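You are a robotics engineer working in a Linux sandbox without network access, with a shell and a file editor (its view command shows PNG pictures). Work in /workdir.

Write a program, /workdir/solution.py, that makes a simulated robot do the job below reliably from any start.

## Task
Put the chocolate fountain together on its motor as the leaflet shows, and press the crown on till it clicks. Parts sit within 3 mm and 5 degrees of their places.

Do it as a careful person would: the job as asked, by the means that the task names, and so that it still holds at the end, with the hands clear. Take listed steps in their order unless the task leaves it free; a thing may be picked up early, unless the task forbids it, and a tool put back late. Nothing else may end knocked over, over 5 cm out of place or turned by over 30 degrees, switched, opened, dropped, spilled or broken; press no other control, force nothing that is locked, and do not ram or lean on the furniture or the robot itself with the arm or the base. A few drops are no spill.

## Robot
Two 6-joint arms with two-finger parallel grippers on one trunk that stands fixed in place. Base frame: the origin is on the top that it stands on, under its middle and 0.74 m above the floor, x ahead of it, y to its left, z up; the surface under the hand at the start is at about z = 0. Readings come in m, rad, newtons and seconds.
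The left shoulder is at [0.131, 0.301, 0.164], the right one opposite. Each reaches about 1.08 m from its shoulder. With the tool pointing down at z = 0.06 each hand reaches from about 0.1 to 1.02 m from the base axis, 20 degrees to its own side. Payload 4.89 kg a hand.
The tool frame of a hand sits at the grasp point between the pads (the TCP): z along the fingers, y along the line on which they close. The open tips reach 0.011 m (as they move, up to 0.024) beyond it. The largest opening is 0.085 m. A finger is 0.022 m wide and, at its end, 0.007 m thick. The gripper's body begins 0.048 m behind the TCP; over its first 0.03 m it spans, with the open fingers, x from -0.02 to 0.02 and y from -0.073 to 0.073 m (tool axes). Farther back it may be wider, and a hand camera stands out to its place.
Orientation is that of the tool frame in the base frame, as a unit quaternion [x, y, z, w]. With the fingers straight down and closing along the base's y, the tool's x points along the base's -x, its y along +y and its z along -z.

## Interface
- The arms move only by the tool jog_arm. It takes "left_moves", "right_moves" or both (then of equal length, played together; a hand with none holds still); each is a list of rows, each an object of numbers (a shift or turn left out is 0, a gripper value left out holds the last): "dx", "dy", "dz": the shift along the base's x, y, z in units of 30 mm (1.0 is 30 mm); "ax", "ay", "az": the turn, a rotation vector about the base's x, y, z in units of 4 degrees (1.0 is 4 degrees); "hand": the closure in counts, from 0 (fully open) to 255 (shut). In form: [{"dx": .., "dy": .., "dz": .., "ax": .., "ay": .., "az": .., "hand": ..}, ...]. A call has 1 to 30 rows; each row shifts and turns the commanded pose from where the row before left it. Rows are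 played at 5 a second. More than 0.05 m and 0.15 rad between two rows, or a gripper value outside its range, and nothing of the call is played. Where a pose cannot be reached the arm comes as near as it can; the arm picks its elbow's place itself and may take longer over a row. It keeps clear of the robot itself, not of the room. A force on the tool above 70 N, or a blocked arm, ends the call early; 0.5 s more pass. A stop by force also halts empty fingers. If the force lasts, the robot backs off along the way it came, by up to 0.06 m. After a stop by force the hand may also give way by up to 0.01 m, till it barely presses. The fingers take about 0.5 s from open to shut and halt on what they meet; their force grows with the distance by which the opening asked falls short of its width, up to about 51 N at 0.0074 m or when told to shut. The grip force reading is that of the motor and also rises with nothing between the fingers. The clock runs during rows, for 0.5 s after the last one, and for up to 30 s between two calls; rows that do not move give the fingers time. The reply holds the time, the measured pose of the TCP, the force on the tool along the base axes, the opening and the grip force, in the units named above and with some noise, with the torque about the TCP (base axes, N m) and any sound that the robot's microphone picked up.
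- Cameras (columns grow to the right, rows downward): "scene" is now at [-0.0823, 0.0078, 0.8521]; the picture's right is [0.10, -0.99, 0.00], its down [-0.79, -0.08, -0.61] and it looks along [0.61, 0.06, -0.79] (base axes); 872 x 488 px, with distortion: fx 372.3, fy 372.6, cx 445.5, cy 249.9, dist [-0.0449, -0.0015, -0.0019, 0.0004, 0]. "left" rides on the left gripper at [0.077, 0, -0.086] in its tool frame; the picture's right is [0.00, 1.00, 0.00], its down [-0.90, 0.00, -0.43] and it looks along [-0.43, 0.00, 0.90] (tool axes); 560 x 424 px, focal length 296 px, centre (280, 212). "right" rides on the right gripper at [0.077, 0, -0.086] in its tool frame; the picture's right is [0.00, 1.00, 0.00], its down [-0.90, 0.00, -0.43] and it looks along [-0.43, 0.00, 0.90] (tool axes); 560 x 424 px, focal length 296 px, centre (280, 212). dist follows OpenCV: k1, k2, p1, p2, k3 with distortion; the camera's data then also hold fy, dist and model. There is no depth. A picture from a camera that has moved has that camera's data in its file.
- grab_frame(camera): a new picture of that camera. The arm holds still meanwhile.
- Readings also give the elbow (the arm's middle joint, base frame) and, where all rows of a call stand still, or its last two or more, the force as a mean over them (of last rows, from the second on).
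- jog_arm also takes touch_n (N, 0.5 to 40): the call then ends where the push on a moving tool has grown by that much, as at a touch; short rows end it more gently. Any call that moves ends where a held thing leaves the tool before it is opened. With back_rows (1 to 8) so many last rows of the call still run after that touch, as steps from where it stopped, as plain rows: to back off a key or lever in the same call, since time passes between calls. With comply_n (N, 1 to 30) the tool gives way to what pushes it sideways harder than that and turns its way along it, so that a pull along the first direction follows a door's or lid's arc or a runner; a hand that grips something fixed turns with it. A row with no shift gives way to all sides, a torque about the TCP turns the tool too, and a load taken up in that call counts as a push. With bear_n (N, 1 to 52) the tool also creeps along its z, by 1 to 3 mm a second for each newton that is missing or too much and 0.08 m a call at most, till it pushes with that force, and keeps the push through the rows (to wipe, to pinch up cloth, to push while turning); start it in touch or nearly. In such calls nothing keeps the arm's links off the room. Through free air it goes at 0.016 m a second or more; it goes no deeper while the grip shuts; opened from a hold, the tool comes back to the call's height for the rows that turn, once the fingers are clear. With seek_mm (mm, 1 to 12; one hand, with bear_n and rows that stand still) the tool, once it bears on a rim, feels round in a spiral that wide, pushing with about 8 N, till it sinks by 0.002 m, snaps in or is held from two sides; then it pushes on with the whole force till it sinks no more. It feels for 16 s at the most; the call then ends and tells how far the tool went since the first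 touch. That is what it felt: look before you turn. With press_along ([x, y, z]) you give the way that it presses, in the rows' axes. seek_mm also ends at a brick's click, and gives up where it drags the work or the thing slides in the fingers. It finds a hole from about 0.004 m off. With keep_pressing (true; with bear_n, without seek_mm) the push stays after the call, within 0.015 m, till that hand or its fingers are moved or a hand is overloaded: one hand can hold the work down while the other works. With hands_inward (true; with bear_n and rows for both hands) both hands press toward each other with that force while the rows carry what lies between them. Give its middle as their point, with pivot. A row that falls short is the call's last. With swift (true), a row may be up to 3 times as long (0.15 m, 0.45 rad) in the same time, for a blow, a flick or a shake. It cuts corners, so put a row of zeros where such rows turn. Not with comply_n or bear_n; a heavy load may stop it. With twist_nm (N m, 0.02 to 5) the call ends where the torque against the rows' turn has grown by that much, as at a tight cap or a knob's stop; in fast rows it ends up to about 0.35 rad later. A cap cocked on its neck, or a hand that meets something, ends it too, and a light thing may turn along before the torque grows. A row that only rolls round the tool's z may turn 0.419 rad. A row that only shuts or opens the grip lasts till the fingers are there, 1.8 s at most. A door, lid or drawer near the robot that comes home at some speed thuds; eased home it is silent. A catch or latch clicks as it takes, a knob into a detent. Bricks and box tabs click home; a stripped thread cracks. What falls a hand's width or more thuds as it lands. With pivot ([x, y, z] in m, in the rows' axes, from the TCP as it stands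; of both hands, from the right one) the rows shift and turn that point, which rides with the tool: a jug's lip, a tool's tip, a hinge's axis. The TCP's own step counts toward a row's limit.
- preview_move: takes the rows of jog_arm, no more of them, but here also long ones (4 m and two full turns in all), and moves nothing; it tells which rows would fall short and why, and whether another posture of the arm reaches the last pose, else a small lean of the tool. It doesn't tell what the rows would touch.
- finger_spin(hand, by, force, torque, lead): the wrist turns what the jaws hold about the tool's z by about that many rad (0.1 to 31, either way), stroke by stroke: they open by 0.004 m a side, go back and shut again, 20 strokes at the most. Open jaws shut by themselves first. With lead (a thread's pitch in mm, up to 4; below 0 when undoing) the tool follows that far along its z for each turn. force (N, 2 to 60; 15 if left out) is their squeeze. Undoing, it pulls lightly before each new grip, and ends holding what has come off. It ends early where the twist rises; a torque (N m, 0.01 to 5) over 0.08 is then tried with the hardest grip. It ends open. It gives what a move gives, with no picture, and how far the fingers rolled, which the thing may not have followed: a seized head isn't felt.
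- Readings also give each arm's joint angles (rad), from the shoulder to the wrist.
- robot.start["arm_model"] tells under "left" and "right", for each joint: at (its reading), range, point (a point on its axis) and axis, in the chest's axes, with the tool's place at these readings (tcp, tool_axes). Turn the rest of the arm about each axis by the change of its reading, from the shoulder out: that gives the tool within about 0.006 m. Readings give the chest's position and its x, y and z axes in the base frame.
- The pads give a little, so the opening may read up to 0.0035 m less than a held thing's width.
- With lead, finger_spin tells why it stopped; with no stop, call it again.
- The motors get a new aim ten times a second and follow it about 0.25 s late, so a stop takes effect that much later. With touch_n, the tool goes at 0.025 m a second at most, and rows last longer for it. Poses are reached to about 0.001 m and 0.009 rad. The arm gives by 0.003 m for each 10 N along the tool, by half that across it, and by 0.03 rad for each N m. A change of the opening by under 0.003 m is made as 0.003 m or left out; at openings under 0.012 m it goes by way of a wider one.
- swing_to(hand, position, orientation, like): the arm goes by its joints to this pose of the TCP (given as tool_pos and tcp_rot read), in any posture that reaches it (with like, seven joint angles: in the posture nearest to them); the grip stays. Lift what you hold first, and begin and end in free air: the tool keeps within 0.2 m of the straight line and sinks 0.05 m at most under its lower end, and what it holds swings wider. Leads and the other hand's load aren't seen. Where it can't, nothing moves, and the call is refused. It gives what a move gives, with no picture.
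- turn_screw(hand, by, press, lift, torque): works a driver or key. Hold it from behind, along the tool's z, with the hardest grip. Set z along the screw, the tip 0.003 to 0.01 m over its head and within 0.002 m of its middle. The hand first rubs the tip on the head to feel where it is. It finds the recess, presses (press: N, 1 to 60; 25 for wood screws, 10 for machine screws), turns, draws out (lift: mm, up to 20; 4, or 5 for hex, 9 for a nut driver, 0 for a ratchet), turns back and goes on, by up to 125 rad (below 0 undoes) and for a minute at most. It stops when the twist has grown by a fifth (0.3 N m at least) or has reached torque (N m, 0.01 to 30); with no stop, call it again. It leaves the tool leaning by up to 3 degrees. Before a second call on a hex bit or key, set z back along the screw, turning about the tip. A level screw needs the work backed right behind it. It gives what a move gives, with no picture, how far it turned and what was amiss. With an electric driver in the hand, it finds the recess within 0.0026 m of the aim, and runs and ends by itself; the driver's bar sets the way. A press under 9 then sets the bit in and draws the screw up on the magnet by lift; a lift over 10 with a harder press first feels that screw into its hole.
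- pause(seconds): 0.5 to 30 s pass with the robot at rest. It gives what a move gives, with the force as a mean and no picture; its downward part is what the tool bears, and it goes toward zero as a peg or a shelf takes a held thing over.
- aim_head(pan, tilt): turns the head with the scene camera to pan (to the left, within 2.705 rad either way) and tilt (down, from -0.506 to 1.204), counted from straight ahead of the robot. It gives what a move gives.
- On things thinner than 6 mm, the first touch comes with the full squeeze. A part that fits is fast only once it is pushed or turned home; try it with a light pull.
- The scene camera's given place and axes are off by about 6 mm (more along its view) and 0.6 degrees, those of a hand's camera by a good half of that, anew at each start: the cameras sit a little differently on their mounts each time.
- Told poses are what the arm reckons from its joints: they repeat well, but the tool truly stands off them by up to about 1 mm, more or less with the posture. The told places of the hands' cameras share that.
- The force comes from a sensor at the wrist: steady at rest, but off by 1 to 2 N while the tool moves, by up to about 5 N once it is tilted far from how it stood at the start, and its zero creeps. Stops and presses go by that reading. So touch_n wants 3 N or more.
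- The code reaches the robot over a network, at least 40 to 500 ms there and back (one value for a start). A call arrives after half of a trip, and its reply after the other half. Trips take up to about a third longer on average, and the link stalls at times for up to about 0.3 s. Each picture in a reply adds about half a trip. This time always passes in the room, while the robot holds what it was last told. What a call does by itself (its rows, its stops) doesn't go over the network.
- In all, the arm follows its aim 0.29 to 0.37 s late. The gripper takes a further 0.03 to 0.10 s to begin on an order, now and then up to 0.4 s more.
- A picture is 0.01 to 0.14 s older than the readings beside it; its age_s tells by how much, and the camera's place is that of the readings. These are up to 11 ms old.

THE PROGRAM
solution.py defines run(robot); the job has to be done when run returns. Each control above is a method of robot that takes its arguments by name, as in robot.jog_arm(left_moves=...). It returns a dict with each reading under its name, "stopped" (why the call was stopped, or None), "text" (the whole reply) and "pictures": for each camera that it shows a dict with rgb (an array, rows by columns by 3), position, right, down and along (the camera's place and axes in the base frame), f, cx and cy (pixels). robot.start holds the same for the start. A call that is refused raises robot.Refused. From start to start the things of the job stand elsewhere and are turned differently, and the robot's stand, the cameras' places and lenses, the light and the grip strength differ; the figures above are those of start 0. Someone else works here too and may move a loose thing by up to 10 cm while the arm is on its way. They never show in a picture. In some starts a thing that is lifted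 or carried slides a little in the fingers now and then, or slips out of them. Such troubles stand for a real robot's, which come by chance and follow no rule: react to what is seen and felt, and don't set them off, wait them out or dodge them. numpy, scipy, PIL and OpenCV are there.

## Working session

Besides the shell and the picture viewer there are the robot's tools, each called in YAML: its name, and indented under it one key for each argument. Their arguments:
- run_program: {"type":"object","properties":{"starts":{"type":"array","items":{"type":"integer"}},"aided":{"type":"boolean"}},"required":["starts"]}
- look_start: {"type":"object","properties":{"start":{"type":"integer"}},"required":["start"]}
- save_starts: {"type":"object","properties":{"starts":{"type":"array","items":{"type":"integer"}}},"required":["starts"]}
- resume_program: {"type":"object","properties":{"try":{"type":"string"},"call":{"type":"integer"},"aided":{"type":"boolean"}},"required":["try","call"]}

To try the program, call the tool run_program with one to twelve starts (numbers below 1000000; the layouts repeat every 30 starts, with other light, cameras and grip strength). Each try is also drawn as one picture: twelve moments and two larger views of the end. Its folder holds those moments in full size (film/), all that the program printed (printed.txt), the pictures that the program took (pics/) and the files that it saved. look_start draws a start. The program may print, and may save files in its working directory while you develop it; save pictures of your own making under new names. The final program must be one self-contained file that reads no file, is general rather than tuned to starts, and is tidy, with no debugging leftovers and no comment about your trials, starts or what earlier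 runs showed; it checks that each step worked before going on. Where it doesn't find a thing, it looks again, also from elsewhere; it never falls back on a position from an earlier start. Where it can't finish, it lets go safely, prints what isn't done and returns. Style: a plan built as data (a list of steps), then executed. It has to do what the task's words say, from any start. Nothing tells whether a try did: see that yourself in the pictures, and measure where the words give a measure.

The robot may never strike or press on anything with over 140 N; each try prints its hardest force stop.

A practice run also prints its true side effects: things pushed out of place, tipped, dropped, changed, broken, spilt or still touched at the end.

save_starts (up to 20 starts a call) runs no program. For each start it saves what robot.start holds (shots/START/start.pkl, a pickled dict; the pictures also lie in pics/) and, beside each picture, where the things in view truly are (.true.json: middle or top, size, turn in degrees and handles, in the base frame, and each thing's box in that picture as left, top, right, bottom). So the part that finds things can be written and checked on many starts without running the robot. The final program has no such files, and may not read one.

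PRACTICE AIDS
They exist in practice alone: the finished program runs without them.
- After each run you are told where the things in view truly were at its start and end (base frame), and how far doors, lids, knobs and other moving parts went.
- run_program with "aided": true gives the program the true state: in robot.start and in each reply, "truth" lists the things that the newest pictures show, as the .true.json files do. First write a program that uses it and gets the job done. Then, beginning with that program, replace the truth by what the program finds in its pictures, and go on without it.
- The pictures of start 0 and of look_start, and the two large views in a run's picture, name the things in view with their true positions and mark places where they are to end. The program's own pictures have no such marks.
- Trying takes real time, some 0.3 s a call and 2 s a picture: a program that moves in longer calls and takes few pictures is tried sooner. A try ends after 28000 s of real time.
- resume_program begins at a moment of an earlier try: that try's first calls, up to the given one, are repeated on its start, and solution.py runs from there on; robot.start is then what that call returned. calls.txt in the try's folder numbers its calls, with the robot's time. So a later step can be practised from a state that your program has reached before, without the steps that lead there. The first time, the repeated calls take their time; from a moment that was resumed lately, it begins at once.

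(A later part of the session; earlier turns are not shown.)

```bash
cd /workdir && ls && ls src dev && cat src/1_shapes.py
```

```text
dev
pics
runs
shots
solution.py
src
start0
tab.py
dev:
base.py
build.py
cal0.pkl
feas.py
fit0.py
fit1.py
g.py
g2.py
job_aided.py
kin.py
lay.py
ld.py
lf.py
prof.py
t1.py
t2.py
t3.py
t4.py
t5.py
t6.py
t7.py
t8.py
v10.py
vc.py

src:
1_shapes.py
2_arms.py
3_sight.py
4_cell.py
"""Put a chocolate fountain together on its motor and press the crown on.

The parts are solids of revolution. They are found and followed by fitting their outlines to the
edges in the pictures, and every move is checked against a model of the arms and the things around.
Lengths are in metres and angles in radians unless a name or a comment says otherwise.
"""
from copy import copy
from dataclasses import dataclass
from functools import cached_property

import cv2
import numpy as np
from scipy.spatial.transform import Rotation

MM = 0.001
DEG = np.pi / 180
SIDES = ("left", "right")
UP = np.array([0.0, 0.0, 1.0])
BOARD = 0.008


class Trouble(Exception):
    """Something did not work as planned."""


# ---------------------------------------------------------------------------------------------
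# The things

OUTLINES = {  # (radius, height) in mm: outward along the foot, up the outside, down the inside
    "motor": [(0, 0), (68, 0), (60, 53), (57, 56), (57, 60), (53, 64), (49, 64), (45.5, 60), (45.5, 56),
              (4, 56), (4, 67), (0, 68)],
    "basin": [(4.8, 0), (44.5, 0), (44.5, 8), (84, 37), (84, 40), (81, 40), (42, 14), (26.5, 14),
              (26.5, 36), (24, 36), (22, 34), (22, 14), (4.8, 14)],
    "tower": [(11, 0), (21.5, 0), (21.5, 54), (19, 54), (19, 84), (16.5, 84), (16.5, 113), (14, 113),
              (14, 148.5), (13, 150), (11, 150)],
    "auger": [(0, 0), (6, 0), (6, 5), (4, 7), (4, 148), (6, 150), (6, 170), (0, 170)],
    "large tier": [(59, 0), (62, 0), (47, 12), (24, 21), (24, 36), (19.5, 36), (19.5, 18)],
    "medium tier": [(48, 0), (51, 0), (39, 12), (21.5, 21), (21.5, 36), (17, 36), (17, 18)],
    "small tier": [(38, 0), (41, 0), (31.5, 12), (19, 21), (19, 36), (14.5, 36), (14.5, 18)],
    "crown": [(16.5, 0), (18.5, 0), (19, 16), (24, 28), (21, 28), (15, 16), (11, 16), (11, 12), (14.5, 12),
              (14.5, 2)],
    "stand": [(0, 0), (36, 0), (36, 36), (12.3, 36), (10.7, 34), (10.7, 4), (0, 4)],
}


def unit(v):
    return v / (np.linalg.norm(v, axis=-1, keepdims=True) + 1e-12)


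def dot(a, b):
    return np.sum(a * b, axis=-1)


def turn(vector):
    """The rotation matrices of an array of rotation vectors."""
    vector = np.asarray(vector, float)
    return Rotation.from_rotvec(vector.reshape(-1, 3)).as_matrix().reshape(vector.shape + (3,))


def turn_between(a, b):
    """The shortest rotation that takes the direction a to the direction b."""
    normal = np.cross(a, b)
    return turn(unit(normal) * np.arctan2(np.linalg.norm(normal), a @ b))


def around(radius, height, angle):
    return np.stack(np.broadcast_arrays(radius * np.cos(angle), radius * np.sin(angle), height), -1)


def polygon_gap(points, corners):
    """Distance of points in a plane from a convex, counter-clockwise polygon; below 0 inside it."""
    sides = np.roll(corners, -1, 0) - corners
    x, y = (points[..., i, None] - corners[:, i] for i in (0, 1))
    along = np.clip((x * sides[:, 0] + y * sides[:, 1]) / dot(sides, sides), 0, 1)
    gap = np.sqrt(((x - along * sides[:, 0]) ** 2 + (y - along * sides[:, 1]) ** 2).min(-1))
    return np.where((sides[:, 0] * y - sides[:, 1] * x > 0).all(-1), -gap, gap)


def behind_balls(points, eye, centres, radii, skip=0.0):
    """Which points are hidden from the eye by one of the balls that lie farther off than skip."""
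    rays = unit(points - eye)
    along = rays @ (centres - eye).T
    aside = dot(centres - eye, centres - eye) - along ** 2
    return ((aside < radii ** 2) & (along > 0) & (along < dot(points - eye, rays)[:, None] - skip)).any(1)


def behind_block(points, eye, normals, offsets):
    """Which points are hidden from the eye by the convex block where normals . x <= offsets."""
    outside, rate = points @ normals.T - offsets, unit(eye - points) @ normals.T + 1e-9
    reach = -outside / rate
    enter, leave = np.where(rate < 0, reach, 0).max(1), np.where(rate > 0, reach, 9).min(1)
    return leave > enter.clip(MM)


class Thing:
    """Something with a known shape and a believed place: the middle of its foot, and its axes."""

    def __init__(self, name):
        self.name, self.foot, self.axes = name, None, np.eye(3)

    @property
    def axis(self):
        return self.axes[:, 2]

    def point(self, height):
        return self.foot + height * self.axis

    def local(self, points):
        return (points - self.foot) @ self.axes

    def at(self, foot, axes):
        """The same thing, imagined at another place."""
        twin = copy(self)
        twin.foot, twin.axes = foot, axes
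        return twin

    def edges(self, eye, spacing):
        """Points on the edges that the eye would see, and their tangents."""
        points, tangents = self.local_edges(self.local(eye), spacing)
        points = self.foot + points @ self.axes.T
        seen = ~self.hides(points, eye)
        return points[seen], tangents[seen] @ self.axes.T


class Part(Thing):
    """A solid of revolution."""

    def __init__(self, name):
        super().__init__(name)
        self.outline = np.array(OUTLINES[name]) * MM
        self.height = self.outline[:, 1].max()
        self.radius = self.outline[:, 0].max()
        self.sides = np.roll(self.outline, -1, 0) - self.outline
        self.normals = unit(self.sides[:, ::-1] * [1, -1])
        section = np.vstack([self.outline, self.outline * [-1, 1]])
        self.hull = section[cv2.convexHull(np.float32(section / MM), returnPoints=False)[:, 0]]

    def gap(self, points):
        local = self.local(points)
        return polygon_gap(np.stack([np.hypot(local[..., 0], local[..., 1]), local[..., 2]], -1), self.hull)

    def skin(self):
        """Points all over the outside, in the part's own frame."""
        rings = []
        for a, b in zip(self.hull, np.roll(self.hull, -1, 0)):
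            for radius, height in np.linspace(a, b, int(np.linalg.norm(b - a) / 0.03) + 1, endpoint=False):
                if radius >= 0:
                    rings.append(around(radius, height, np.linspace(0, 2 * np.pi, int(radius / 0.004) + 4)))
        return np.vstack(rings)

    def local_edges(self, eye, spacing):
        counts = np.ceil(2 * np.pi * self.outline[:, 0] / spacing).astype(int)
        angles = 2 * np.pi * np.concatenate([np.arange(count) / max(count, 1) for count in counts])
        points = [around(*np.repeat(self.outline, counts, 0).T, angles)]
        tangents = [around(1, 0, angles + np.pi / 2)]
        for (radius, height), side, (outward, upward) in zip(self.outline, self.sides, self.normals):
            count = int(np.linalg.norm(side) / spacing)
            if count and radius and outward > 0.1:
                cosine = (radius - upward * (eye[2] - height) / outward) / (np.hypot(*eye[:2]) + 1e-9)
                if abs(cosine) < 1:
                    share = (np.arange(count) + 0.5) / count
                    for angle in np.arctan2(eye[1], eye[0]) + np.arccos(cosine) * np.array([1, -1]):
                        points.append(around(radius + share * side[0], height + share * side[1], angle))
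                        tangents.append(np.tile(around(*unit(side), angle), (count, 1)))
        return np.vstack(points), np.vstack(tangents)

    def hides(self, points, eye):
        """Which points the part hides from the eye: each ray is cut with each cone of the outline."""
        start, ray = self.local(points)[:, None], (unit(eye - points) @ self.axes)[:, None]
        outward, upward = self.normals.T
        level = dot(self.normals, self.outline) - upward * start[..., 2]
        a = outward ** 2 * dot(ray[..., :2], ray[..., :2]) - (upward * ray[..., 2]) ** 2 + 1e-15
        b = outward ** 2 * dot(start[..., :2], ray[..., :2]) + level * upward * ray[..., 2]
        c = outward ** 2 * dot(start[..., :2], start[..., :2]) - level ** 2
        reach = (np.array([1, -1])[:, None, None] * np.sqrt((b * b - a * c).clip(0)) - b) / a
        x, y, z = (start[..., i] + reach * ray[..., i] for i in range(3))
        radial, axial = np.hypot(x, y) - self.outline[:, 0], z - self.outline[:, 1]
        share = (radial * self.sides[:, 0] + axial * self.sides[:, 1]) / dot(self.sides, self.sides)
        on_cone = (np.abs(radial * outward + axial * upward) < 1e-6) & (share >= 0) & (share <= 1)
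        return (on_cone & (reach > 0.7 * MM)).any((0, 2))


class Auger(Part):
    """A shaft with a round flight wound about it."""

    def __init__(self, name):
        super().__init__(name)
        self.radius = 9 * MM
        self.hull = np.array([(9, 0), (9, 170), (-9, 170), (-9, 0)]) * MM

    @staticmethod
    def flight(spacing):
        turns = np.arange(0, 8, spacing / 0.048)
        return (around(7.2 * MM, (10 + 16.25 * turns) * MM, 2 * np.pi * turns),
                unit(around(7.2, 16.25 / (2 * np.pi), 2 * np.pi * (turns + 0.25))))

    def local_edges(self, eye, spacing):
        points, tangents = super().local_edges(eye, spacing)
        middle, along = self.flight(spacing)
        aside = 1.9 * MM * unit(np.cross(along, eye - middle))
        return np.vstack([points, middle + aside, middle - aside]), np.vstack([tangents, along, along])

    def hides(self, points, eye):
        flight = behind_balls(self.local(points), self.local(eye), self.flight(2 * MM)[0], 1.8 * MM, 2 * MM)
        return flight | super().hides(points, eye)


class Leaflet(Thing):
    """The standing leaflet, a leaning sheet whose printed face looks along its x."""

    height, radius = 0.265, 0.24
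    PRISMS = [(np.array([(0.0965, 0), (-0.058, 0.265), (0.094, 0)]), 0.21),  # the sheet: section, half length
              (np.array([(0.094, 0), (-0.045, 0.24), (-0.09, 0)]), 0.128)]  # the props behind it

    def gap(self, points):
        local, gaps = self.local(points), []
        for section, half in self.PRISMS:
            across, beyond = polygon_gap(local[..., ::2], section), np.abs(local[..., 1]) - half
            gaps.append(np.where((across > 0) & (beyond > 0), np.hypot(across, beyond), np.maximum(across, beyond)))
        return np.min(gaps, 0)

    def local_edges(self, eye, spacing):
        half = np.array([0, 0.21, 0])
        front, top, back = np.array([(0.0965, 0, 0), (-0.058, 0, 0.265), (-0.0965, 0, 0)])
        lines = [(middle - half, middle + half) for middle in (front, top, back)]
        lines += [(front + end, far + end) for far in (top, back) for end in (half, -half)]
        points = [np.linspace(a, b, int(np.linalg.norm(b - a) / spacing) + 2)[1:-1] for a, b in lines]
        return np.vstack(points), np.repeat([unit(b - a) for a, b in lines], [len(p) for p in points], 0)

    def hides(self, points, eye):
        hidden = np.zeros(len(points), bool)
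        for section, half in self.PRISMS:
            normals = unit((np.roll(section, -1, 0) - section)[:, ::-1] * [1, -1])
            hidden |= behind_block(self.local(points), self.local(eye),
                                   np.vstack([np.insert(normals, 1, 0, 1), [(0, 1, 0), (0, -1, 0)]]),
                                   np.append(dot(normals, section), [half, half]))
        return hidden
```

```bash
cd /workdir && cat src/2_arms.py
```

```text
# ---------------------------------------------------------------------------------------------
# The arms. A pose is (x, y, z, heading, lean, pitch): with the last three at 0 the fingers point
# down and the hand's camera looks ahead; a pitch above 0 brings the camera over the fingers.

DOWN = np.diag([-1.0, 1.0, -1.0])
OPEN = 0.0853
CAMERA = np.array([0.077, 0.0, -0.086])
HEADINGS = np.arange(-180, 180, 10) * DEG
SHOULDER = np.array([0.06, -0.42, 0.164])  # of the right arm; the left one is its mirror image
INNER_BALLS, MOVING_BALLS, OUTER_BALLS, FINGER_BALLS = slice(32), slice(3, 48), slice(46, None), slice(48, 64)


def pose_axes(pose):
    return turn(pose[..., 3, None] * UP) @ turn(pose[..., [4, 5, 5]] * [1, 1, 0]) @ DOWN


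def make_pose(position, axes):
    spin = (axes @ DOWN).reshape(-1, 3, 3)
    heading = np.arctan2(spin[:, 1, 0] - spin[:, 0, 1], spin[:, 0, 0] + spin[:, 1, 1])
    swing = Rotation.from_matrix(turn(-heading[:, None] * UP) @ spin).as_rotvec()[:, :2]
    angles = np.column_stack([heading, swing]).reshape(axes.shape[:-1])
    return np.concatenate(np.broadcast_arrays(position, angles), -1)


def pitched(headings, pitch):
    """Tool axes for each of the headings."""
    return turn(np.asarray(headings)[..., None] * UP) @ turn([0, pitch, 0]) @ DOWN


def shifted(pose, shift):
    return np.concatenate([pose[..., :3] + shift, pose[..., 3:]], -1)


def backed_off(pose, distance):
    return shifted(pose, -distance * pose_axes(pose)[..., 2])


def finger_tip(width):
    """How far the finger tips reach beyond the TCP at this opening."""
    return np.sqrt(0.0571 ** 2 - (width / 2 - 0.0049) ** 2) - 0.0325


def hand_balls(width):
    """Balls (x, y, z, radius) that cover the gripper and its camera, in the tool frame."""
    y, tip = width / 2, finger_tip(width)
    finger = np.array([(0.006, y + 0.004, tip - 0.005, 0.006), (-0.006, y + 0.004, tip - 0.005, 0.006),
                       (0, y + 0.006, tip - 0.022, 0.013), (0, y + 0.012, tip - 0.042, 0.016),
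                       (0, y / 2 + 0.03, -0.055, 0.022), (0, 0.022, -0.075, 0.028)])
    body = [(0, 0, -0.11, 0.04), (0.082, 0, -0.097, 0.021), (0.058, 0, -0.115, 0.018), (-0.04, 0, -0.1, 0.023)]
    return np.vstack([finger, finger * [1, -1, 1, 1], body])


def arm_model(side, position, axes):
    """The joint angles for a tool pose, and balls (centres, radii) that cover the arm's links."""
    mirror = np.array([1, -1 if side == "left" else 1, 1])
    x, z = axes[..., 0] * mirror, axes[..., 2] * mirror
    hand = position * mirror - 0.242 * z - SHOULDER
    pan = np.arctan2(hand[..., 1], hand[..., 0]) - np.arcsin(0.134 / np.hypot(hand[..., 0], hand[..., 1]).clip(0.134))
    ahead = around(1, 0, pan)
    inward = np.cross(UP, ahead)
    link = unit(np.cross(z, inward))
    wrist = hand - 0.1 * link - 0.134 * inward
    bend = np.arccos(np.clip((dot(wrist, wrist) - 0.425 ** 2 - 0.392 ** 2) / (2 * 0.425 * 0.392), -1, 1))
    lift = np.arctan2(dot(wrist, ahead), wrist[..., 2]) - np.arctan2(0.392 * np.sin(bend), 0.425 + 0.392 * np.cos(bend))
    elbow = 0.425 * (ahead * np.sin(lift)[..., None] + UP * np.cos(lift)[..., None])
    joints = np.stack([pan, lift, bend, lift + bend + np.pi / 2 - np.arctan2(dot(link, ahead), link[..., 2]),
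                       np.arccos(np.clip(dot(z, inward), -1, 1)),
                       np.arctan2(-dot(x, np.cross(z, link)), -dot(x, link))], -1)
    links = [(0 * ahead - 0.14 * UP, 0 * ahead - 0.04 * UP, 0.08, 3), (0 * ahead, 0.148 * inward, 0.064, 5),
             (0.138 * inward, elbow + 0.138 * inward, 0.057, 12),
             (elbow + 0.15 * inward, elbow + 0.02 * inward, 0.064, 4), (elbow, wrist, 0.048, 11),
             (wrist - 0.01 * inward, wrist + 0.15 * inward, 0.048, 5),
             (hand - 0.1 * link, hand + 0.015 * link, 0.048, 4), (hand - 0.02 * z, hand + 0.1 * z, 0.044, 4)]
    centres = np.concatenate([np.linspace(a, b, count, axis=-2) for a, b, _, count in links], -2)
    return joints, (centres + SHOULDER) * mirror, np.repeat([l[2] for l in links], [l[3] for l in links])


def ball_gap(centres, radii, other_centres, other_radii):
    squares = (dot(centres, centres)[..., None] + dot(other_centres, other_centres)[..., None, :]
               - 2 * centres @ np.swapaxes(other_centres, -1, -2))
    return (np.sqrt(squares.clip(0)) - radii[:, None] - other_radii).min((-1, -2))


def path_through(poses, step, angle=0.12):
    """Closely spaced poses along the straight pieces between the given ones."""
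    path = [poses[0][None]]
    for a, b in zip(poses, poses[1:]):
        count = max(np.linalg.norm((b - a)[:3]) / step, np.linalg.norm((b - a)[3:]) / angle, 1)
        path.append(np.linspace(a, b, int(np.ceil(count - 1e-6)) + 1)[1:])
    return np.vstack(path)


class Arm:
    """One arm: its readings, what it holds, and moves that keep clear of everything known."""

    def __init__(self, cell, side):
        self.cell, self.side = cell, side
        self.load = self.load_foot = self.load_axes = None

    def reading(self, name):
        return np.array(self.cell.state[f"{self.side}_{name}"])

    @property
    def other(self):
        return self.cell.arms[1 - SIDES.index(self.side)]

    @property
    def position(self):
        return self.reading("tool_pos")

    @property
    def axes(self):
        return Rotation.from_quat(self.reading("tcp_rot")).as_matrix()

    @property
    def pose(self):
        return make_pose(self.position, self.axes)

    @property
    def width(self):
        return float(self.reading("gripper_width"))

    def hold(self, part):
        """From now on the part rides with the hand, placed as it is believed to be now."""
        self.load = part
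        self.load_foot, self.load_axes = (part.foot - self.position) @ self.axes, self.axes.T @ part.axes

    def carry_load(self):
        if self.load:
            self.load.foot, self.load.axes = self.position + self.axes @ self.load_foot, self.axes @ self.load_axes

    def balls(self, poses, width=None, cargo=None):
        """Joint angles, and the balls of the links, the hand and its cargo of points, at these poses."""
        axes = pose_axes(poses)
        joints, centres, radii = arm_model(self.side, poses[..., :3], axes)
        hand = hand_balls(self.width if width is None else width)
        if cargo is not None:
            hand = np.vstack([hand, np.column_stack([cargo, np.full(len(cargo), 0.004)])])
        hand_centres = poses[..., None, :3] + hand[:, :3] @ np.swapaxes(axes, -1, -2)
        return joints, np.concatenate([centres, hand_centres], -2), np.concatenate([radii, hand[:, 3]])

    def cargo(self):
        return self.load_foot + self.load.skin() @ self.load_axes.T if self.load else None

    def shoulder_room(self, pan):
        """The room that the leaflet leaves the shoulder's flat cap on its way to these angles."""
        pans = np.linspace(-1.6, 1.6, 129)
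        rim = around(0.052, 0.19, np.arange(8) * np.pi / 4)[:, [0, 2, 1]] @ np.swapaxes(turn(pans[:, None] * UP), 1, 2)
        gaps = self.cell.leaflet.gap((SHOULDER + rim) * [1, -1 if self.side == "left" else 1, 1]).min(-1) - 0.03
        now = np.abs(pans - self.reading("joint angles")[0]).argmin()
        worst = np.concatenate([np.minimum.accumulate(gaps[now::-1])[:0:-1], np.minimum.accumulate(gaps[now:])])
        return np.interp(pan, pans, np.where(worst < gaps[now], worst, gaps))

    def room(self, poses, width=None, cargo=None, touching=(), alone=False):
        """The room to spare at each pose; below 0 it is too tight or out of reach."""
        joints, centres, radii = self.balls(poses, width, cargo)
        pan, _, bend, _, flex, roll = np.moveaxis(joints, -1, 0)
        heights = centres[..., 2] - radii
        spare = [0.1 * (bend - 0.3), 0.1 * (2.7 - bend), 0.1 * (1.25 - np.abs(flex - np.pi / 2)),
                 0.2 * (2.95 - np.abs(roll)), 0.2 * (1.6 - np.abs(pan)), self.shoulder_room(pan),
                 heights[..., MOVING_BALLS].min(-1) - 0.025, 4 * (heights[..., FINGER_BALLS].min(-1) - BOARD),
                 np.hypot(centres[..., 0] + 0.05, centres[..., 1]).min(-1) - 0.17,
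                 ball_gap(centres[..., OUTER_BALLS, :], radii[OUTER_BALLS],
                          centres[..., INNER_BALLS, :], radii[INNER_BALLS]) - 0.02]
        for thing in self.cell.things():
            if thing is not self.load and thing not in touching:
                near = np.linalg.norm(centres - thing.foot, axis=-1) < np.hypot(thing.radius, thing.height) + 0.12
                gaps = np.full(near.shape, 0.2)
                gaps[near] = thing.gap(centres[near])
                spare.append((gaps - radii).min(-1) - 0.008)
        if not alone:
            spare.append(ball_gap(centres, radii, *self.other.balls(self.other.pose)[1:]) - 0.04)
        return np.min(spare, 0)

    def route(self, goal):
        """Corner poses of a short free way to the goal, or None."""
        start, cargo = self.pose, self.cargo()
        ends = [goal + [0, 0, 0, 2 * np.pi * turns, 0, 0] for turns in (0, -1, 1)]
        goal = min(ends, key=lambda end: np.abs(np.diff(self.balls(np.linspace(start, end, 40))[0][:, 5])).sum())
        at_ends = self.room(np.array([start, goal]), cargo=cargo)
        if at_ends[1] < -0.008:
            return None
        ways = [np.array([start, goal])]
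        for height in min(start[2], goal[2]) + np.arange(0, 0.4, 0.03):
            ways.append(np.array([start, shifted(start, UP * max(height - start[2], 0)),
                                  shifted(goal, UP * max(height - goal[2], 0)), goal]))
        random = np.random.default_rng(0)
        for spread in np.linspace(0.2, 1.5, 500):
            corners = start + np.sort(random.uniform(-0.3, 1.3, (2, 1)), 0).clip(0, 1) * (goal - start)
            corners += spread * (random.normal(size=(2, 6)) * [0.1, 0.1, 0.06, 0.4, 0, 0] + [0, 0, 0.08, 0, 0, 0])
            ways.append(np.array([start, *corners, goal]))
        ways.sort(key=lambda way: np.linalg.norm(np.diff(way, axis=0) * [1, 1, 1, 0.1, 0.1, 0.1], axis=1).sum())
        for wanted in (0.012, 0.0, -0.008):
            for way in ways:
                for step in (0.08, 0.012):
                    path = path_through(way, step, 5 * step)
                    from_ends = np.linalg.norm(path[:, None, :3] - way[[0, -1], :3], axis=-1)
                    if np.any(self.room(path, cargo=cargo) < (at_ends - 0.002 + 0.1 * from_ends).min(1).clip(None, wanted)):
                        break
                else:
                    if np.abs(np.diff(self.balls(path)[0], axis=0)).max(initial=0) < 0.6:
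                        return way
        return None

    def jog(self, rows, **options):
        return self.cell.note(self.cell.robot.jog_arm(**{f"{self.side}_moves": rows}, **options))

    def follow(self, corners, step, **options):
        """Go along straight pieces from the present pose; tells why it stopped early, if it did."""
        path = path_through(corners, step)
        axes = pose_axes(path)
        shifts = np.diff(path[:, :3], axis=0) / 0.03
        turns = Rotation.from_matrix(axes[1:] @ np.swapaxes(axes[:-1], 1, 2)).as_rotvec() / (4 * DEG)
        rows = [dict(zip(("dx", "dy", "dz", "ax", "ay", "az"), row)) for row in np.hstack([shifts, turns]).tolist()]
        for first in range(0, len(rows), 30):
            stopped = self.jog(rows[first:first + 30], **options)["stopped"]
            if stopped:
                return stopped
        return None

    def slide(self, goal, step=0.015, **options):
        """Go straight to a pose near by."""
        start, goal = self.pose, goal.copy()
        goal[3] += 2 * np.pi * np.round((start[3] - goal[3]) / (2 * np.pi))
        return self.follow([start, goal], step, **options)

    def travel(self, goal):
        """Go to a pose by a free way."""
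        for _ in range(3):
            way = self.route(goal)
            if way is None:
                break
            stopped = self.follow(way, 0.03 if self.load else 0.045)
            if stopped and (self.load or "held thing" not in stopped):
                raise Trouble(f"the {self.side} arm was stopped: {stopped}")
            if np.linalg.norm(self.position - goal[:3]) < 0.01:
                return
        raise Trouble(f"the {self.side} arm has no free way")

    def open_to(self, width):
        self.jog([{"hand": float(np.clip((OPEN - width) / 0.0003353, 0, 255))}, {}])

    def make_way(self, poses):
        """Stand well clear of these poses of the other arm and out of the head camera's sight."""
        _, centres, radii = self.other.balls(np.array([self.other.pose, *poses]))
        centres, radii = centres[:, ::2].reshape(-1, 3), np.tile(radii[::2], len(centres))
        outward = 1 if self.side == "left" else -1
        spots = np.array([self.pose] + [(x, outward * y, z, 0, 0, 0) for x in (0.3, 0.42, 0.55, 0.7)
                                        for y in (0.25, 0.35, 0.45, 0.55, 0.68) for z in (0.33, 0.45, 0.58)])
        apart = ball_gap(*self.balls(spots)[1:], centres, radii)
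        merit = 8 * self.room(spots).clip(None, 0.02) + apart.clip(None, 0.16) + 0.1 * np.abs(spots[:, 1])
        merit[0] += 0.015
        for best in np.argsort(-merit)[:8]:
            if best == 0:
                return
            if self.route(spots[best]) is not None:
                return self.travel(spots[best])
        raise Trouble(f"the {self.side} arm cannot make way")
```

```bash
cd /workdir && cat src/3_sight.py src/4_cell.py
```

```text
# ---------------------------------------------------------------------------------------------
# Sight

CAMERAS = ("left", "right", "scene")
DIRECTIONS = 8


class View:
    """A picture, with its camera and whatever of the robot stood in its way."""

    def __init__(self, cell, camera, picture):
        self.cell, self.camera = cell, camera
        self.told_origin = np.array(picture["position"])
        self.told_axes = Rotation.from_matrix(np.stack([picture[k] for k in ("right", "down", "along")], 1)).as_matrix()
        self.focal = np.array([picture["f"], picture.get("fy", picture["f"])])
        self.centre = np.array([picture["cx"], picture["cy"]]) - 0.5
        self.distortion = picture.get("dist", np.zeros(5))
        self.wobble = np.zeros(6)
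        image = cv2.GaussianBlur(np.sqrt(np.float32(picture["rgb"]) + 12), (0, 0), 0.6)
        self.size = np.array(image.shape[1::-1])
        self.slopes = [cv2.Sobel(image, cv2.CV_32F, 1 - i, i, scale=1 / 8) for i in (0, 1)]
        self.grain = 0.1 + 1.5 * np.percentile(np.linalg.norm(self.slopes[0], axis=2), 25)
        self.hand, self.balls = None, []
        for arm in cell.arms:
            _, centres, radii = arm.balls(arm.pose)
            if arm.side == camera:
                self.hand = arm.position, arm.axes, arm.width
                centres, radii = centres[INNER_BALLS], radii[INNER_BALLS]
            self.balls.append((centres, radii))

    def place(self):
        """The camera's origin and axes, corrected for its mount and for this picture's own error."""
        error = self.cell.mounts[self.camera] + self.wobble
        return self.told_origin + self.told_axes @ error[:3], self.told_axes @ turn(error[3:])

    def project(self, points):
        origin, axes = self.place()
        local = (points - origin) @ axes
        flat = (local[..., :2] / local[..., 2:].clip(0.01)).clip(-1.6, 1.6)
        if self.hand is None:
            (k1, k2, p1, p2, k3), x, y = self.distortion, flat[..., 0], flat[..., 1]
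            square = x * x + y * y
            scale = 1 + square * (k1 + square * (k2 + square * k3)) + 2 * (p1 * y + p2 * x)
            flat = np.stack([x * scale + p2 * square, y * scale + p1 * square], -1)
        return self.centre + self.focal * flat

    def shows(self, points, others=()):
        """Which points lie in the picture, with neither the robot nor one of the others before them."""
        eye, pixels = self.place()[0], self.project(points)
        seen = ((pixels > 3) & (pixels < self.size - 4)).all(-1)
        for centres, radii in self.balls:
            seen[seen] = ~behind_balls(points[seen], eye, centres, radii + 0.003)
        if self.hand is not None:
            position, axes, width = self.hand
            y, tip, local = width / 2, finger_tip(width), (points - position) @ axes
            local[:, 1] = np.abs(local[:, 1])
            for high, low in (((0.0125, y + 0.01, tip + 0.001), (-0.0125, y - 0.001, -0.06)),
                              ((0.021, y + 0.028, tip - 0.027), (-0.021, y - 0.001, -0.06)),
                              ((0.022, 0.075, -0.046), (-0.022, -0.01, -0.09))):
                seen &= ~behind_block(local, CAMERA, np.vstack([np.eye(3), -np.eye(3)]), np.append(high, np.negative(low)))
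        for other in others:
            middle, reach = other.point(other.height / 2)[None], np.hypot(other.radius, other.height / 2)
            near = seen & behind_balls(points, eye, middle, reach, -reach)
            if near.any():
                seen[near] = ~other.hides(points[near], eye)
        return seen

    def outline(self, thing, others=(), spacing=3):
        """A thing's visible edge points, some pixels apart, and the edges' normals in the picture."""
        eye = self.place()[0]
        distance = np.linalg.norm(thing.point(thing.height / 2) - eye)
        points, tangents = thing.edges(eye, spacing * distance / self.focal[0])
        seen = self.shows(points, [other for other in others if other.name != thing.name])
        points, tangents = points[seen], tangents[seen]
        along = self.project(points + 0.1 * MM * tangents) - self.project(points)
        return points, unit(along[:, ::-1] * [1, -1])

    def strength(self, slope_x, slope_y, normal):
        """How clearly, from 0 to 1, colour slopes make an edge with this normal."""
        across = np.linalg.norm(slope_x * normal[0] + slope_y * normal[1], axis=-1)
        along = np.linalg.norm(slope_x * normal[1] - slope_y * normal[0], axis=-1)
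        clear = (across - 1.5 * along).clip(0)
        return clear / (clear + self.grain), across

    def nearest_edges(self, points, normals, reach):
        """How far, in pixels along its normal, the best edge near each point lies, and how clear it is."""
        steps = np.arange(-2 * reach - 1, 2 * reach + 1.1, 0.5)
        grid = np.float32(self.project(points)[:, None] + steps[:, None] * normals[:, None])
        slopes = (cv2.remap(slope, grid, None, cv2.INTER_CUBIC) for slope in self.slopes)
        clear, across = self.strength(*slopes, normals.T[..., None, None])
        before, here, after = across[:, :-2], across[:, 1:-1], across[:, 2:]
        offsets = steps[1:-1] + (0.25 * (after - before) / (2 * here - before - after).clip(1e-6)).clip(-0.5, 0.5)
        merit = clear[:, 1:-1] * (here >= before) * (here > after) * np.exp(-0.5 * (offsets / reach) ** 2)
        best = np.arange(len(points)), merit.argmax(1)
        return offsets[best], merit[best]

    def match(self, thing, others):
        """How well a thing's edges show where it is believed to be, and by how many points."""
        points, normals = self.outline(thing, others)
        return (self.nearest_edges(points, normals, 0.8)[1].mean(), len(points)) if len(points) else (0.0, 0)

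    @cached_property
    def edge_maps(self):
        """For each direction, how much clearer an edge is close to each pixel than round about."""
        maps = []
        for angle in np.arange(DIRECTIONS) * np.pi / DIRECTIONS:
            clear, across = self.strength(*self.slopes, np.float32([np.cos(angle), np.sin(angle)]))
            clear = cv2.GaussianBlur(clear, (0, 0), 0.8)
            maps.append(np.pad((clear - 0.6 * cv2.GaussianBlur(clear, (0, 0), 5))[1:-1, 1:-1], 1))
        return np.array(maps)

    def sweep(self, thing, others, shifts, spacing=4):
        """The evidence for the thing at each of these small shifts, and the weight that it carries."""
        points, normals = self.outline(thing, others, spacing)
        if len(points) < 8:
            return np.zeros(len(shifts)), 0
        chosen = np.linspace(0, len(points) - 1, min(len(points), 120)).astype(int)
        direction = np.round(np.arctan2(normals[chosen, 1], normals[chosen, 0]) / np.pi * DIRECTIONS).astype(int)
        pixels = self.project(points[chosen])
        rates = (self.project(points[chosen] + MM * np.eye(3)[:, None]) - pixels) / MM
        column, row = (np.int32(shifts @ rates[..., i] + pixels[:, i] + 0.5).clip(0, self.size[i] - 1) for i in (0, 1))
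        return self.edge_maps[direction % DIRECTIONS, row, column].mean(1), len(points)


def fit(cell, views, things, reaches=(3, 2, 1.4, 1, 1, 0.8), learn=True):
    """Shift and turn the things until their edges lie on those in the views.

    The cell keeps one covariance for all things and camera mounts, so with learn each picture also
    sharpens what is known of the cameras. Without it only the given things are moved.
    """
    known = len(cell.doubt)
    prior = np.diag(np.append(np.zeros(known), np.tile([0.4 * MM] * 3 + [0.001] * 3, len(views)) ** -2.0))
    prior[:known, :known] = np.linalg.inv(cell.doubt)
    free = np.arange(len(prior)) if learn else np.concatenate([cell.slot(thing.name) for thing in things])
    moved, others = np.zeros(len(prior)), cell.things()
    for reach in reaches:
        normal, pull = prior.copy(), -prior @ moved
        for number, view in enumerate(views):
            eye, axes = view.place()
            for thing in things:
                points, normals = view.outline(thing, others)
                if len(points) < 8:
                    continue
                offsets, merit = view.nearest_edges(points, normals, reach)
                weights = (merit / (0.3 + 0.2 * reach)) ** 2 * min(1, 40 / len(points))
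                rate = dot(view.project(points + 0.1 * MM * np.eye(3)[:, None]) - view.project(points), normals).T / (0.1 * MM)
                camera = -np.hstack([rate @ axes, np.cross(points - eye, rate) @ axes])
                jacobian = np.hstack([rate, np.cross(points - thing.foot, rate), camera, camera])
                slots = np.concatenate([cell.slot(thing.name), cell.slot(view.camera), known + 6 * number + np.arange(6)])
                normal[np.ix_(slots, slots)] += jacobian.T @ (weights[:, None] * jacobian)
                pull[slots] += jacobian.T @ (weights * offsets)
        step = np.zeros(len(prior))
        step[free] = np.linalg.solve(normal[np.ix_(free, free)], pull[free])
        moved += step
        for thing in others if learn else things:
            change = step[cell.slot(thing.name)]
            thing.foot, thing.axes = thing.foot + change[:3], turn(change[3:]) @ thing.axes
        for camera in CAMERAS:
            cell.mounts[camera] += step[cell.slot(camera)]
        for view, change in zip(views, step[known:].reshape(-1, 6)):
            view.wobble += change
    if learn:
        cell.doubt = np.linalg.inv(normal)[:known, :known]


# ---------------------------------------------------------------------------------------------
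# What is known of the table, and how it is kept up to date

TABLE = np.array([(0.02, -0.66), (0.86, 0.66)])  # the corners of the area that is searched
SURE = 0.45  # the match above which a thing counts as seen
STANDING = [0.01, 0.01, 0.2 * MM, 0.001, 0.001, 1]  # spreads of a place: x, y, z and the turns about them
ANYHOW = [0.004, 0.004, 0.003, 0.05, 0.05, 0.05]
NUDGED = [0.6 * MM, 0.6 * MM, 0.15 * MM, 0.001, 0.001, 0.001]


def grid(reach, step, first=(1, 0, 0), second=(0, 1, 0)):
    """Shifts that fill a square, spanned by two directions."""
    a, b = np.meshgrid(*[np.arange(-round(reach / step), round(reach / step) + 1) * step] * 2, indexing="ij")
    return a.reshape(-1, 1) * first + b.reshape(-1, 1) * second


def resting(part, lying):
    """The ways (axes, height of the foot over the support) in which a part can have come to rest."""
    if not lying:
        return [(np.eye(3), 0.0), (DOWN, part.height)]
    if part.height < part.radius:
        return []
    start, end = next((a, b) for a, b in zip(part.hull, np.roll(part.hull, -1, 0)) if a[1] <= part.height / 2 < b[1])
    outward, upward = unit((end - start)[::-1] * [1, -1])
    axes = turn([0, np.arccos(-upward), 0])
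    return [(turn(heading * UP) @ axes, start @ (outward, upward))
            for heading in np.arange(0, 2 * np.pi, 0.012 / max(part.height, 0.06))]


class Cell:
    """The robot's state and the believed places of all things, with their uncertainty."""

    def __init__(self, robot):
        self.robot, self.state, self.sounds = robot, robot.start, []
        self.arms = [Arm(self, side) for side in SIDES]
        self.parts = {name: (Auger if name == "auger" else Part)(name) for name in OUTLINES}
        self.leaflet = Leaflet("leaflet")
        self.names = [*CAMERAS, *self.parts, "leaflet"]
        self.mounts = {camera: np.zeros(6) for camera in CAMERAS}
        hand, head = [0.003, 0.003, 0.005] + [0.005] * 3, [0.006, 0.006, 0.012] + [0.01] * 3
        self.doubt = np.diag(np.concatenate([hand, hand, head] + [STANDING] * (len(self.parts) + 1)) ** 2)

    def things(self):
        return [thing for thing in (*self.parts.values(), self.leaflet) if thing.foot is not None]

    def note(self, reply):
        if "left_tool_pos" in reply:
            self.state = reply
        if reply.get("heard"):
            self.sounds.append(str(reply["heard"]))
        for arm in self.arms:
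            arm.carry_load()
        return reply

    def view(self, camera):
        return View(self, camera, self.note(self.robot.grab_frame(camera=camera))["pictures"][camera])

    def slot(self, name):
        return 6 * self.names.index(name) + np.arange(6)

    def unsettle(self, thing, spreads, axes=np.eye(3), afresh=True):
        """Add doubt, given along some axes, to a thing's place, or start it afresh with that doubt."""
        slot, frame = self.slot(thing.name), np.kron(np.eye(2), axes)
        if afresh:
            self.doubt[slot] = self.doubt[:, slot] = 0
        self.doubt[np.ix_(slot, slot)] += frame * np.square(spreads) @ frame.T
        if afresh:
            self.doubt[np.ix_(slot[3:], slot[3:])] += 0.1 * np.outer(thing.axis, thing.axis)

    def match(self, thing, views):
        """How well a thing shows at its believed place, and by how many points."""
        matches, counts = np.array([view.match(thing, self.things()) for view in views]).T
        return matches @ counts / max(counts.sum(), 1), counts.sum()

    def evidence(self, thing, views, shifts, slack=None):
        """The evidence of all views for the thing at each shift; slack lets views disagree on a grid."""
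        total, weight = 0, 60
        for view in views:
            scores, count = view.sweep(thing, self.things(), shifts)
            if slack:
                side, spread = round(len(shifts) ** 0.5), slack[view.camera]
                scores = cv2.dilate(np.float32(scores).reshape(side, side), np.ones((spread, spread))).ravel()
            total, weight = total + count * scores, weight + count
        return total / weight

    def snap(self, thing, views, guesses, shifts):
        """Put the thing at the best of the guesses (foot, axes), each tried at all the shifts."""
        scores = np.array([self.evidence(thing.at(*guess), views, shifts) for guess in guesses])
        guess, shift = np.unravel_index((scores - 0.5 * np.linalg.norm(shifts, axis=1)).argmax(), scores.shape)
        thing.foot, thing.axes = guesses[guess][0] + shifts[shift], guesses[guess][1]

    def spun(self, thing):
        """Guesses for a thing at its place, turned about its own axis where that makes a difference."""
        spins = np.arange(12 if isinstance(thing, Auger) else 1) * np.pi / 6
        return [(thing.foot, thing.axes @ turn(spin * UP)) for spin in spins]

    def scan(self, thing, views, rests, area=TABLE, slack=None):
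        """The most likely guesses (foot, axes) for a thing that rests somewhere in the area."""
        tile = 0.07 if len(rests) < 3 else 0.14
        shifts, found = grid(tile / 2 + 0.004, 0.003), []
        for x in np.arange(area[0, 0] + tile / 2, area[1, 0] + tile / 2, tile):
            for y in np.arange(area[0, 1] + tile / 2, area[1, 1] + tile / 2, tile):
                middles = shifts + (x, y, 0.03)
                free = np.all([other.gap(middles) > 0.004 for other in self.things()], 0)
                useful = [view for view in views if view.shows(middles[::37]).any()]
                best = []
                for axes, height in rests if useful else ():
                    foot = np.array([x, y, height]) - thing.height / 2 * axes[:, 2] * [1, 1, 0]
                    scores = self.evidence(thing.at(foot, axes), useful, shifts, slack) * free
                    best.append((scores.max(), foot + shifts[scores.argmax()], axes))
                found += sorted(best, key=lambda guess: -guess[0])[:3]
        return [guess[1:] for guess in sorted(found, key=lambda guess: -guess[0])[:6]]

    def choose(self, thing, views, guesses, spreads, reach=0.009):
        """Fit the thing from each guess and keep the best, if it is good enough; tells whether it was."""
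        best = (0, None, np.eye(3))
        for thing.foot, thing.axes in guesses:
            self.unsettle(thing, spreads)
            self.snap(thing, views, self.spun(thing), grid(reach, 1.5 * MM))
            fit(self, views, [thing], learn=False)
            match, count = self.match(thing, views)
            merit = match * count / (count + 10)
            if merit > best[0]:
                best = (merit, thing.foot, thing.axes)
        _, thing.foot, thing.axes = best if best[0] > SURE else (0, None, np.eye(3))
        self.best = best
        return thing.foot is not None

    def find_standing(self, views, names, rough=False):
        """Look for parts that stand on the board, and learn the cameras' mounts from those found."""
        for part in (self.parts[name] for name in names if self.parts[name].foot is None):
            if part.name == "auger" and self.parts["stand"].foot is not None:
                guesses = [(self.parts["stand"].point(4 * MM), np.eye(3))]
            else:
                slack = {"left": 3, "right": 3, "scene": 7} if rough else None
                guesses = self.scan(part, views, [(np.eye(3), BOARD)], slack=slack)
            self.choose(part, views, guesses, STANDING)

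    def find_leaflet(self, views):
        rests = [(turn(heading * UP), 0.0) for heading in np.arange(0, 360, 5) * DEG]
        area = np.array([(0.05, -0.55), (0.6, 0.55)])
        return self.choose(self.leaflet, views, self.scan(self.leaflet, views, rests, area), [0.01, 0.01, 0.01, 0.01, 0.01, 0.05])
```

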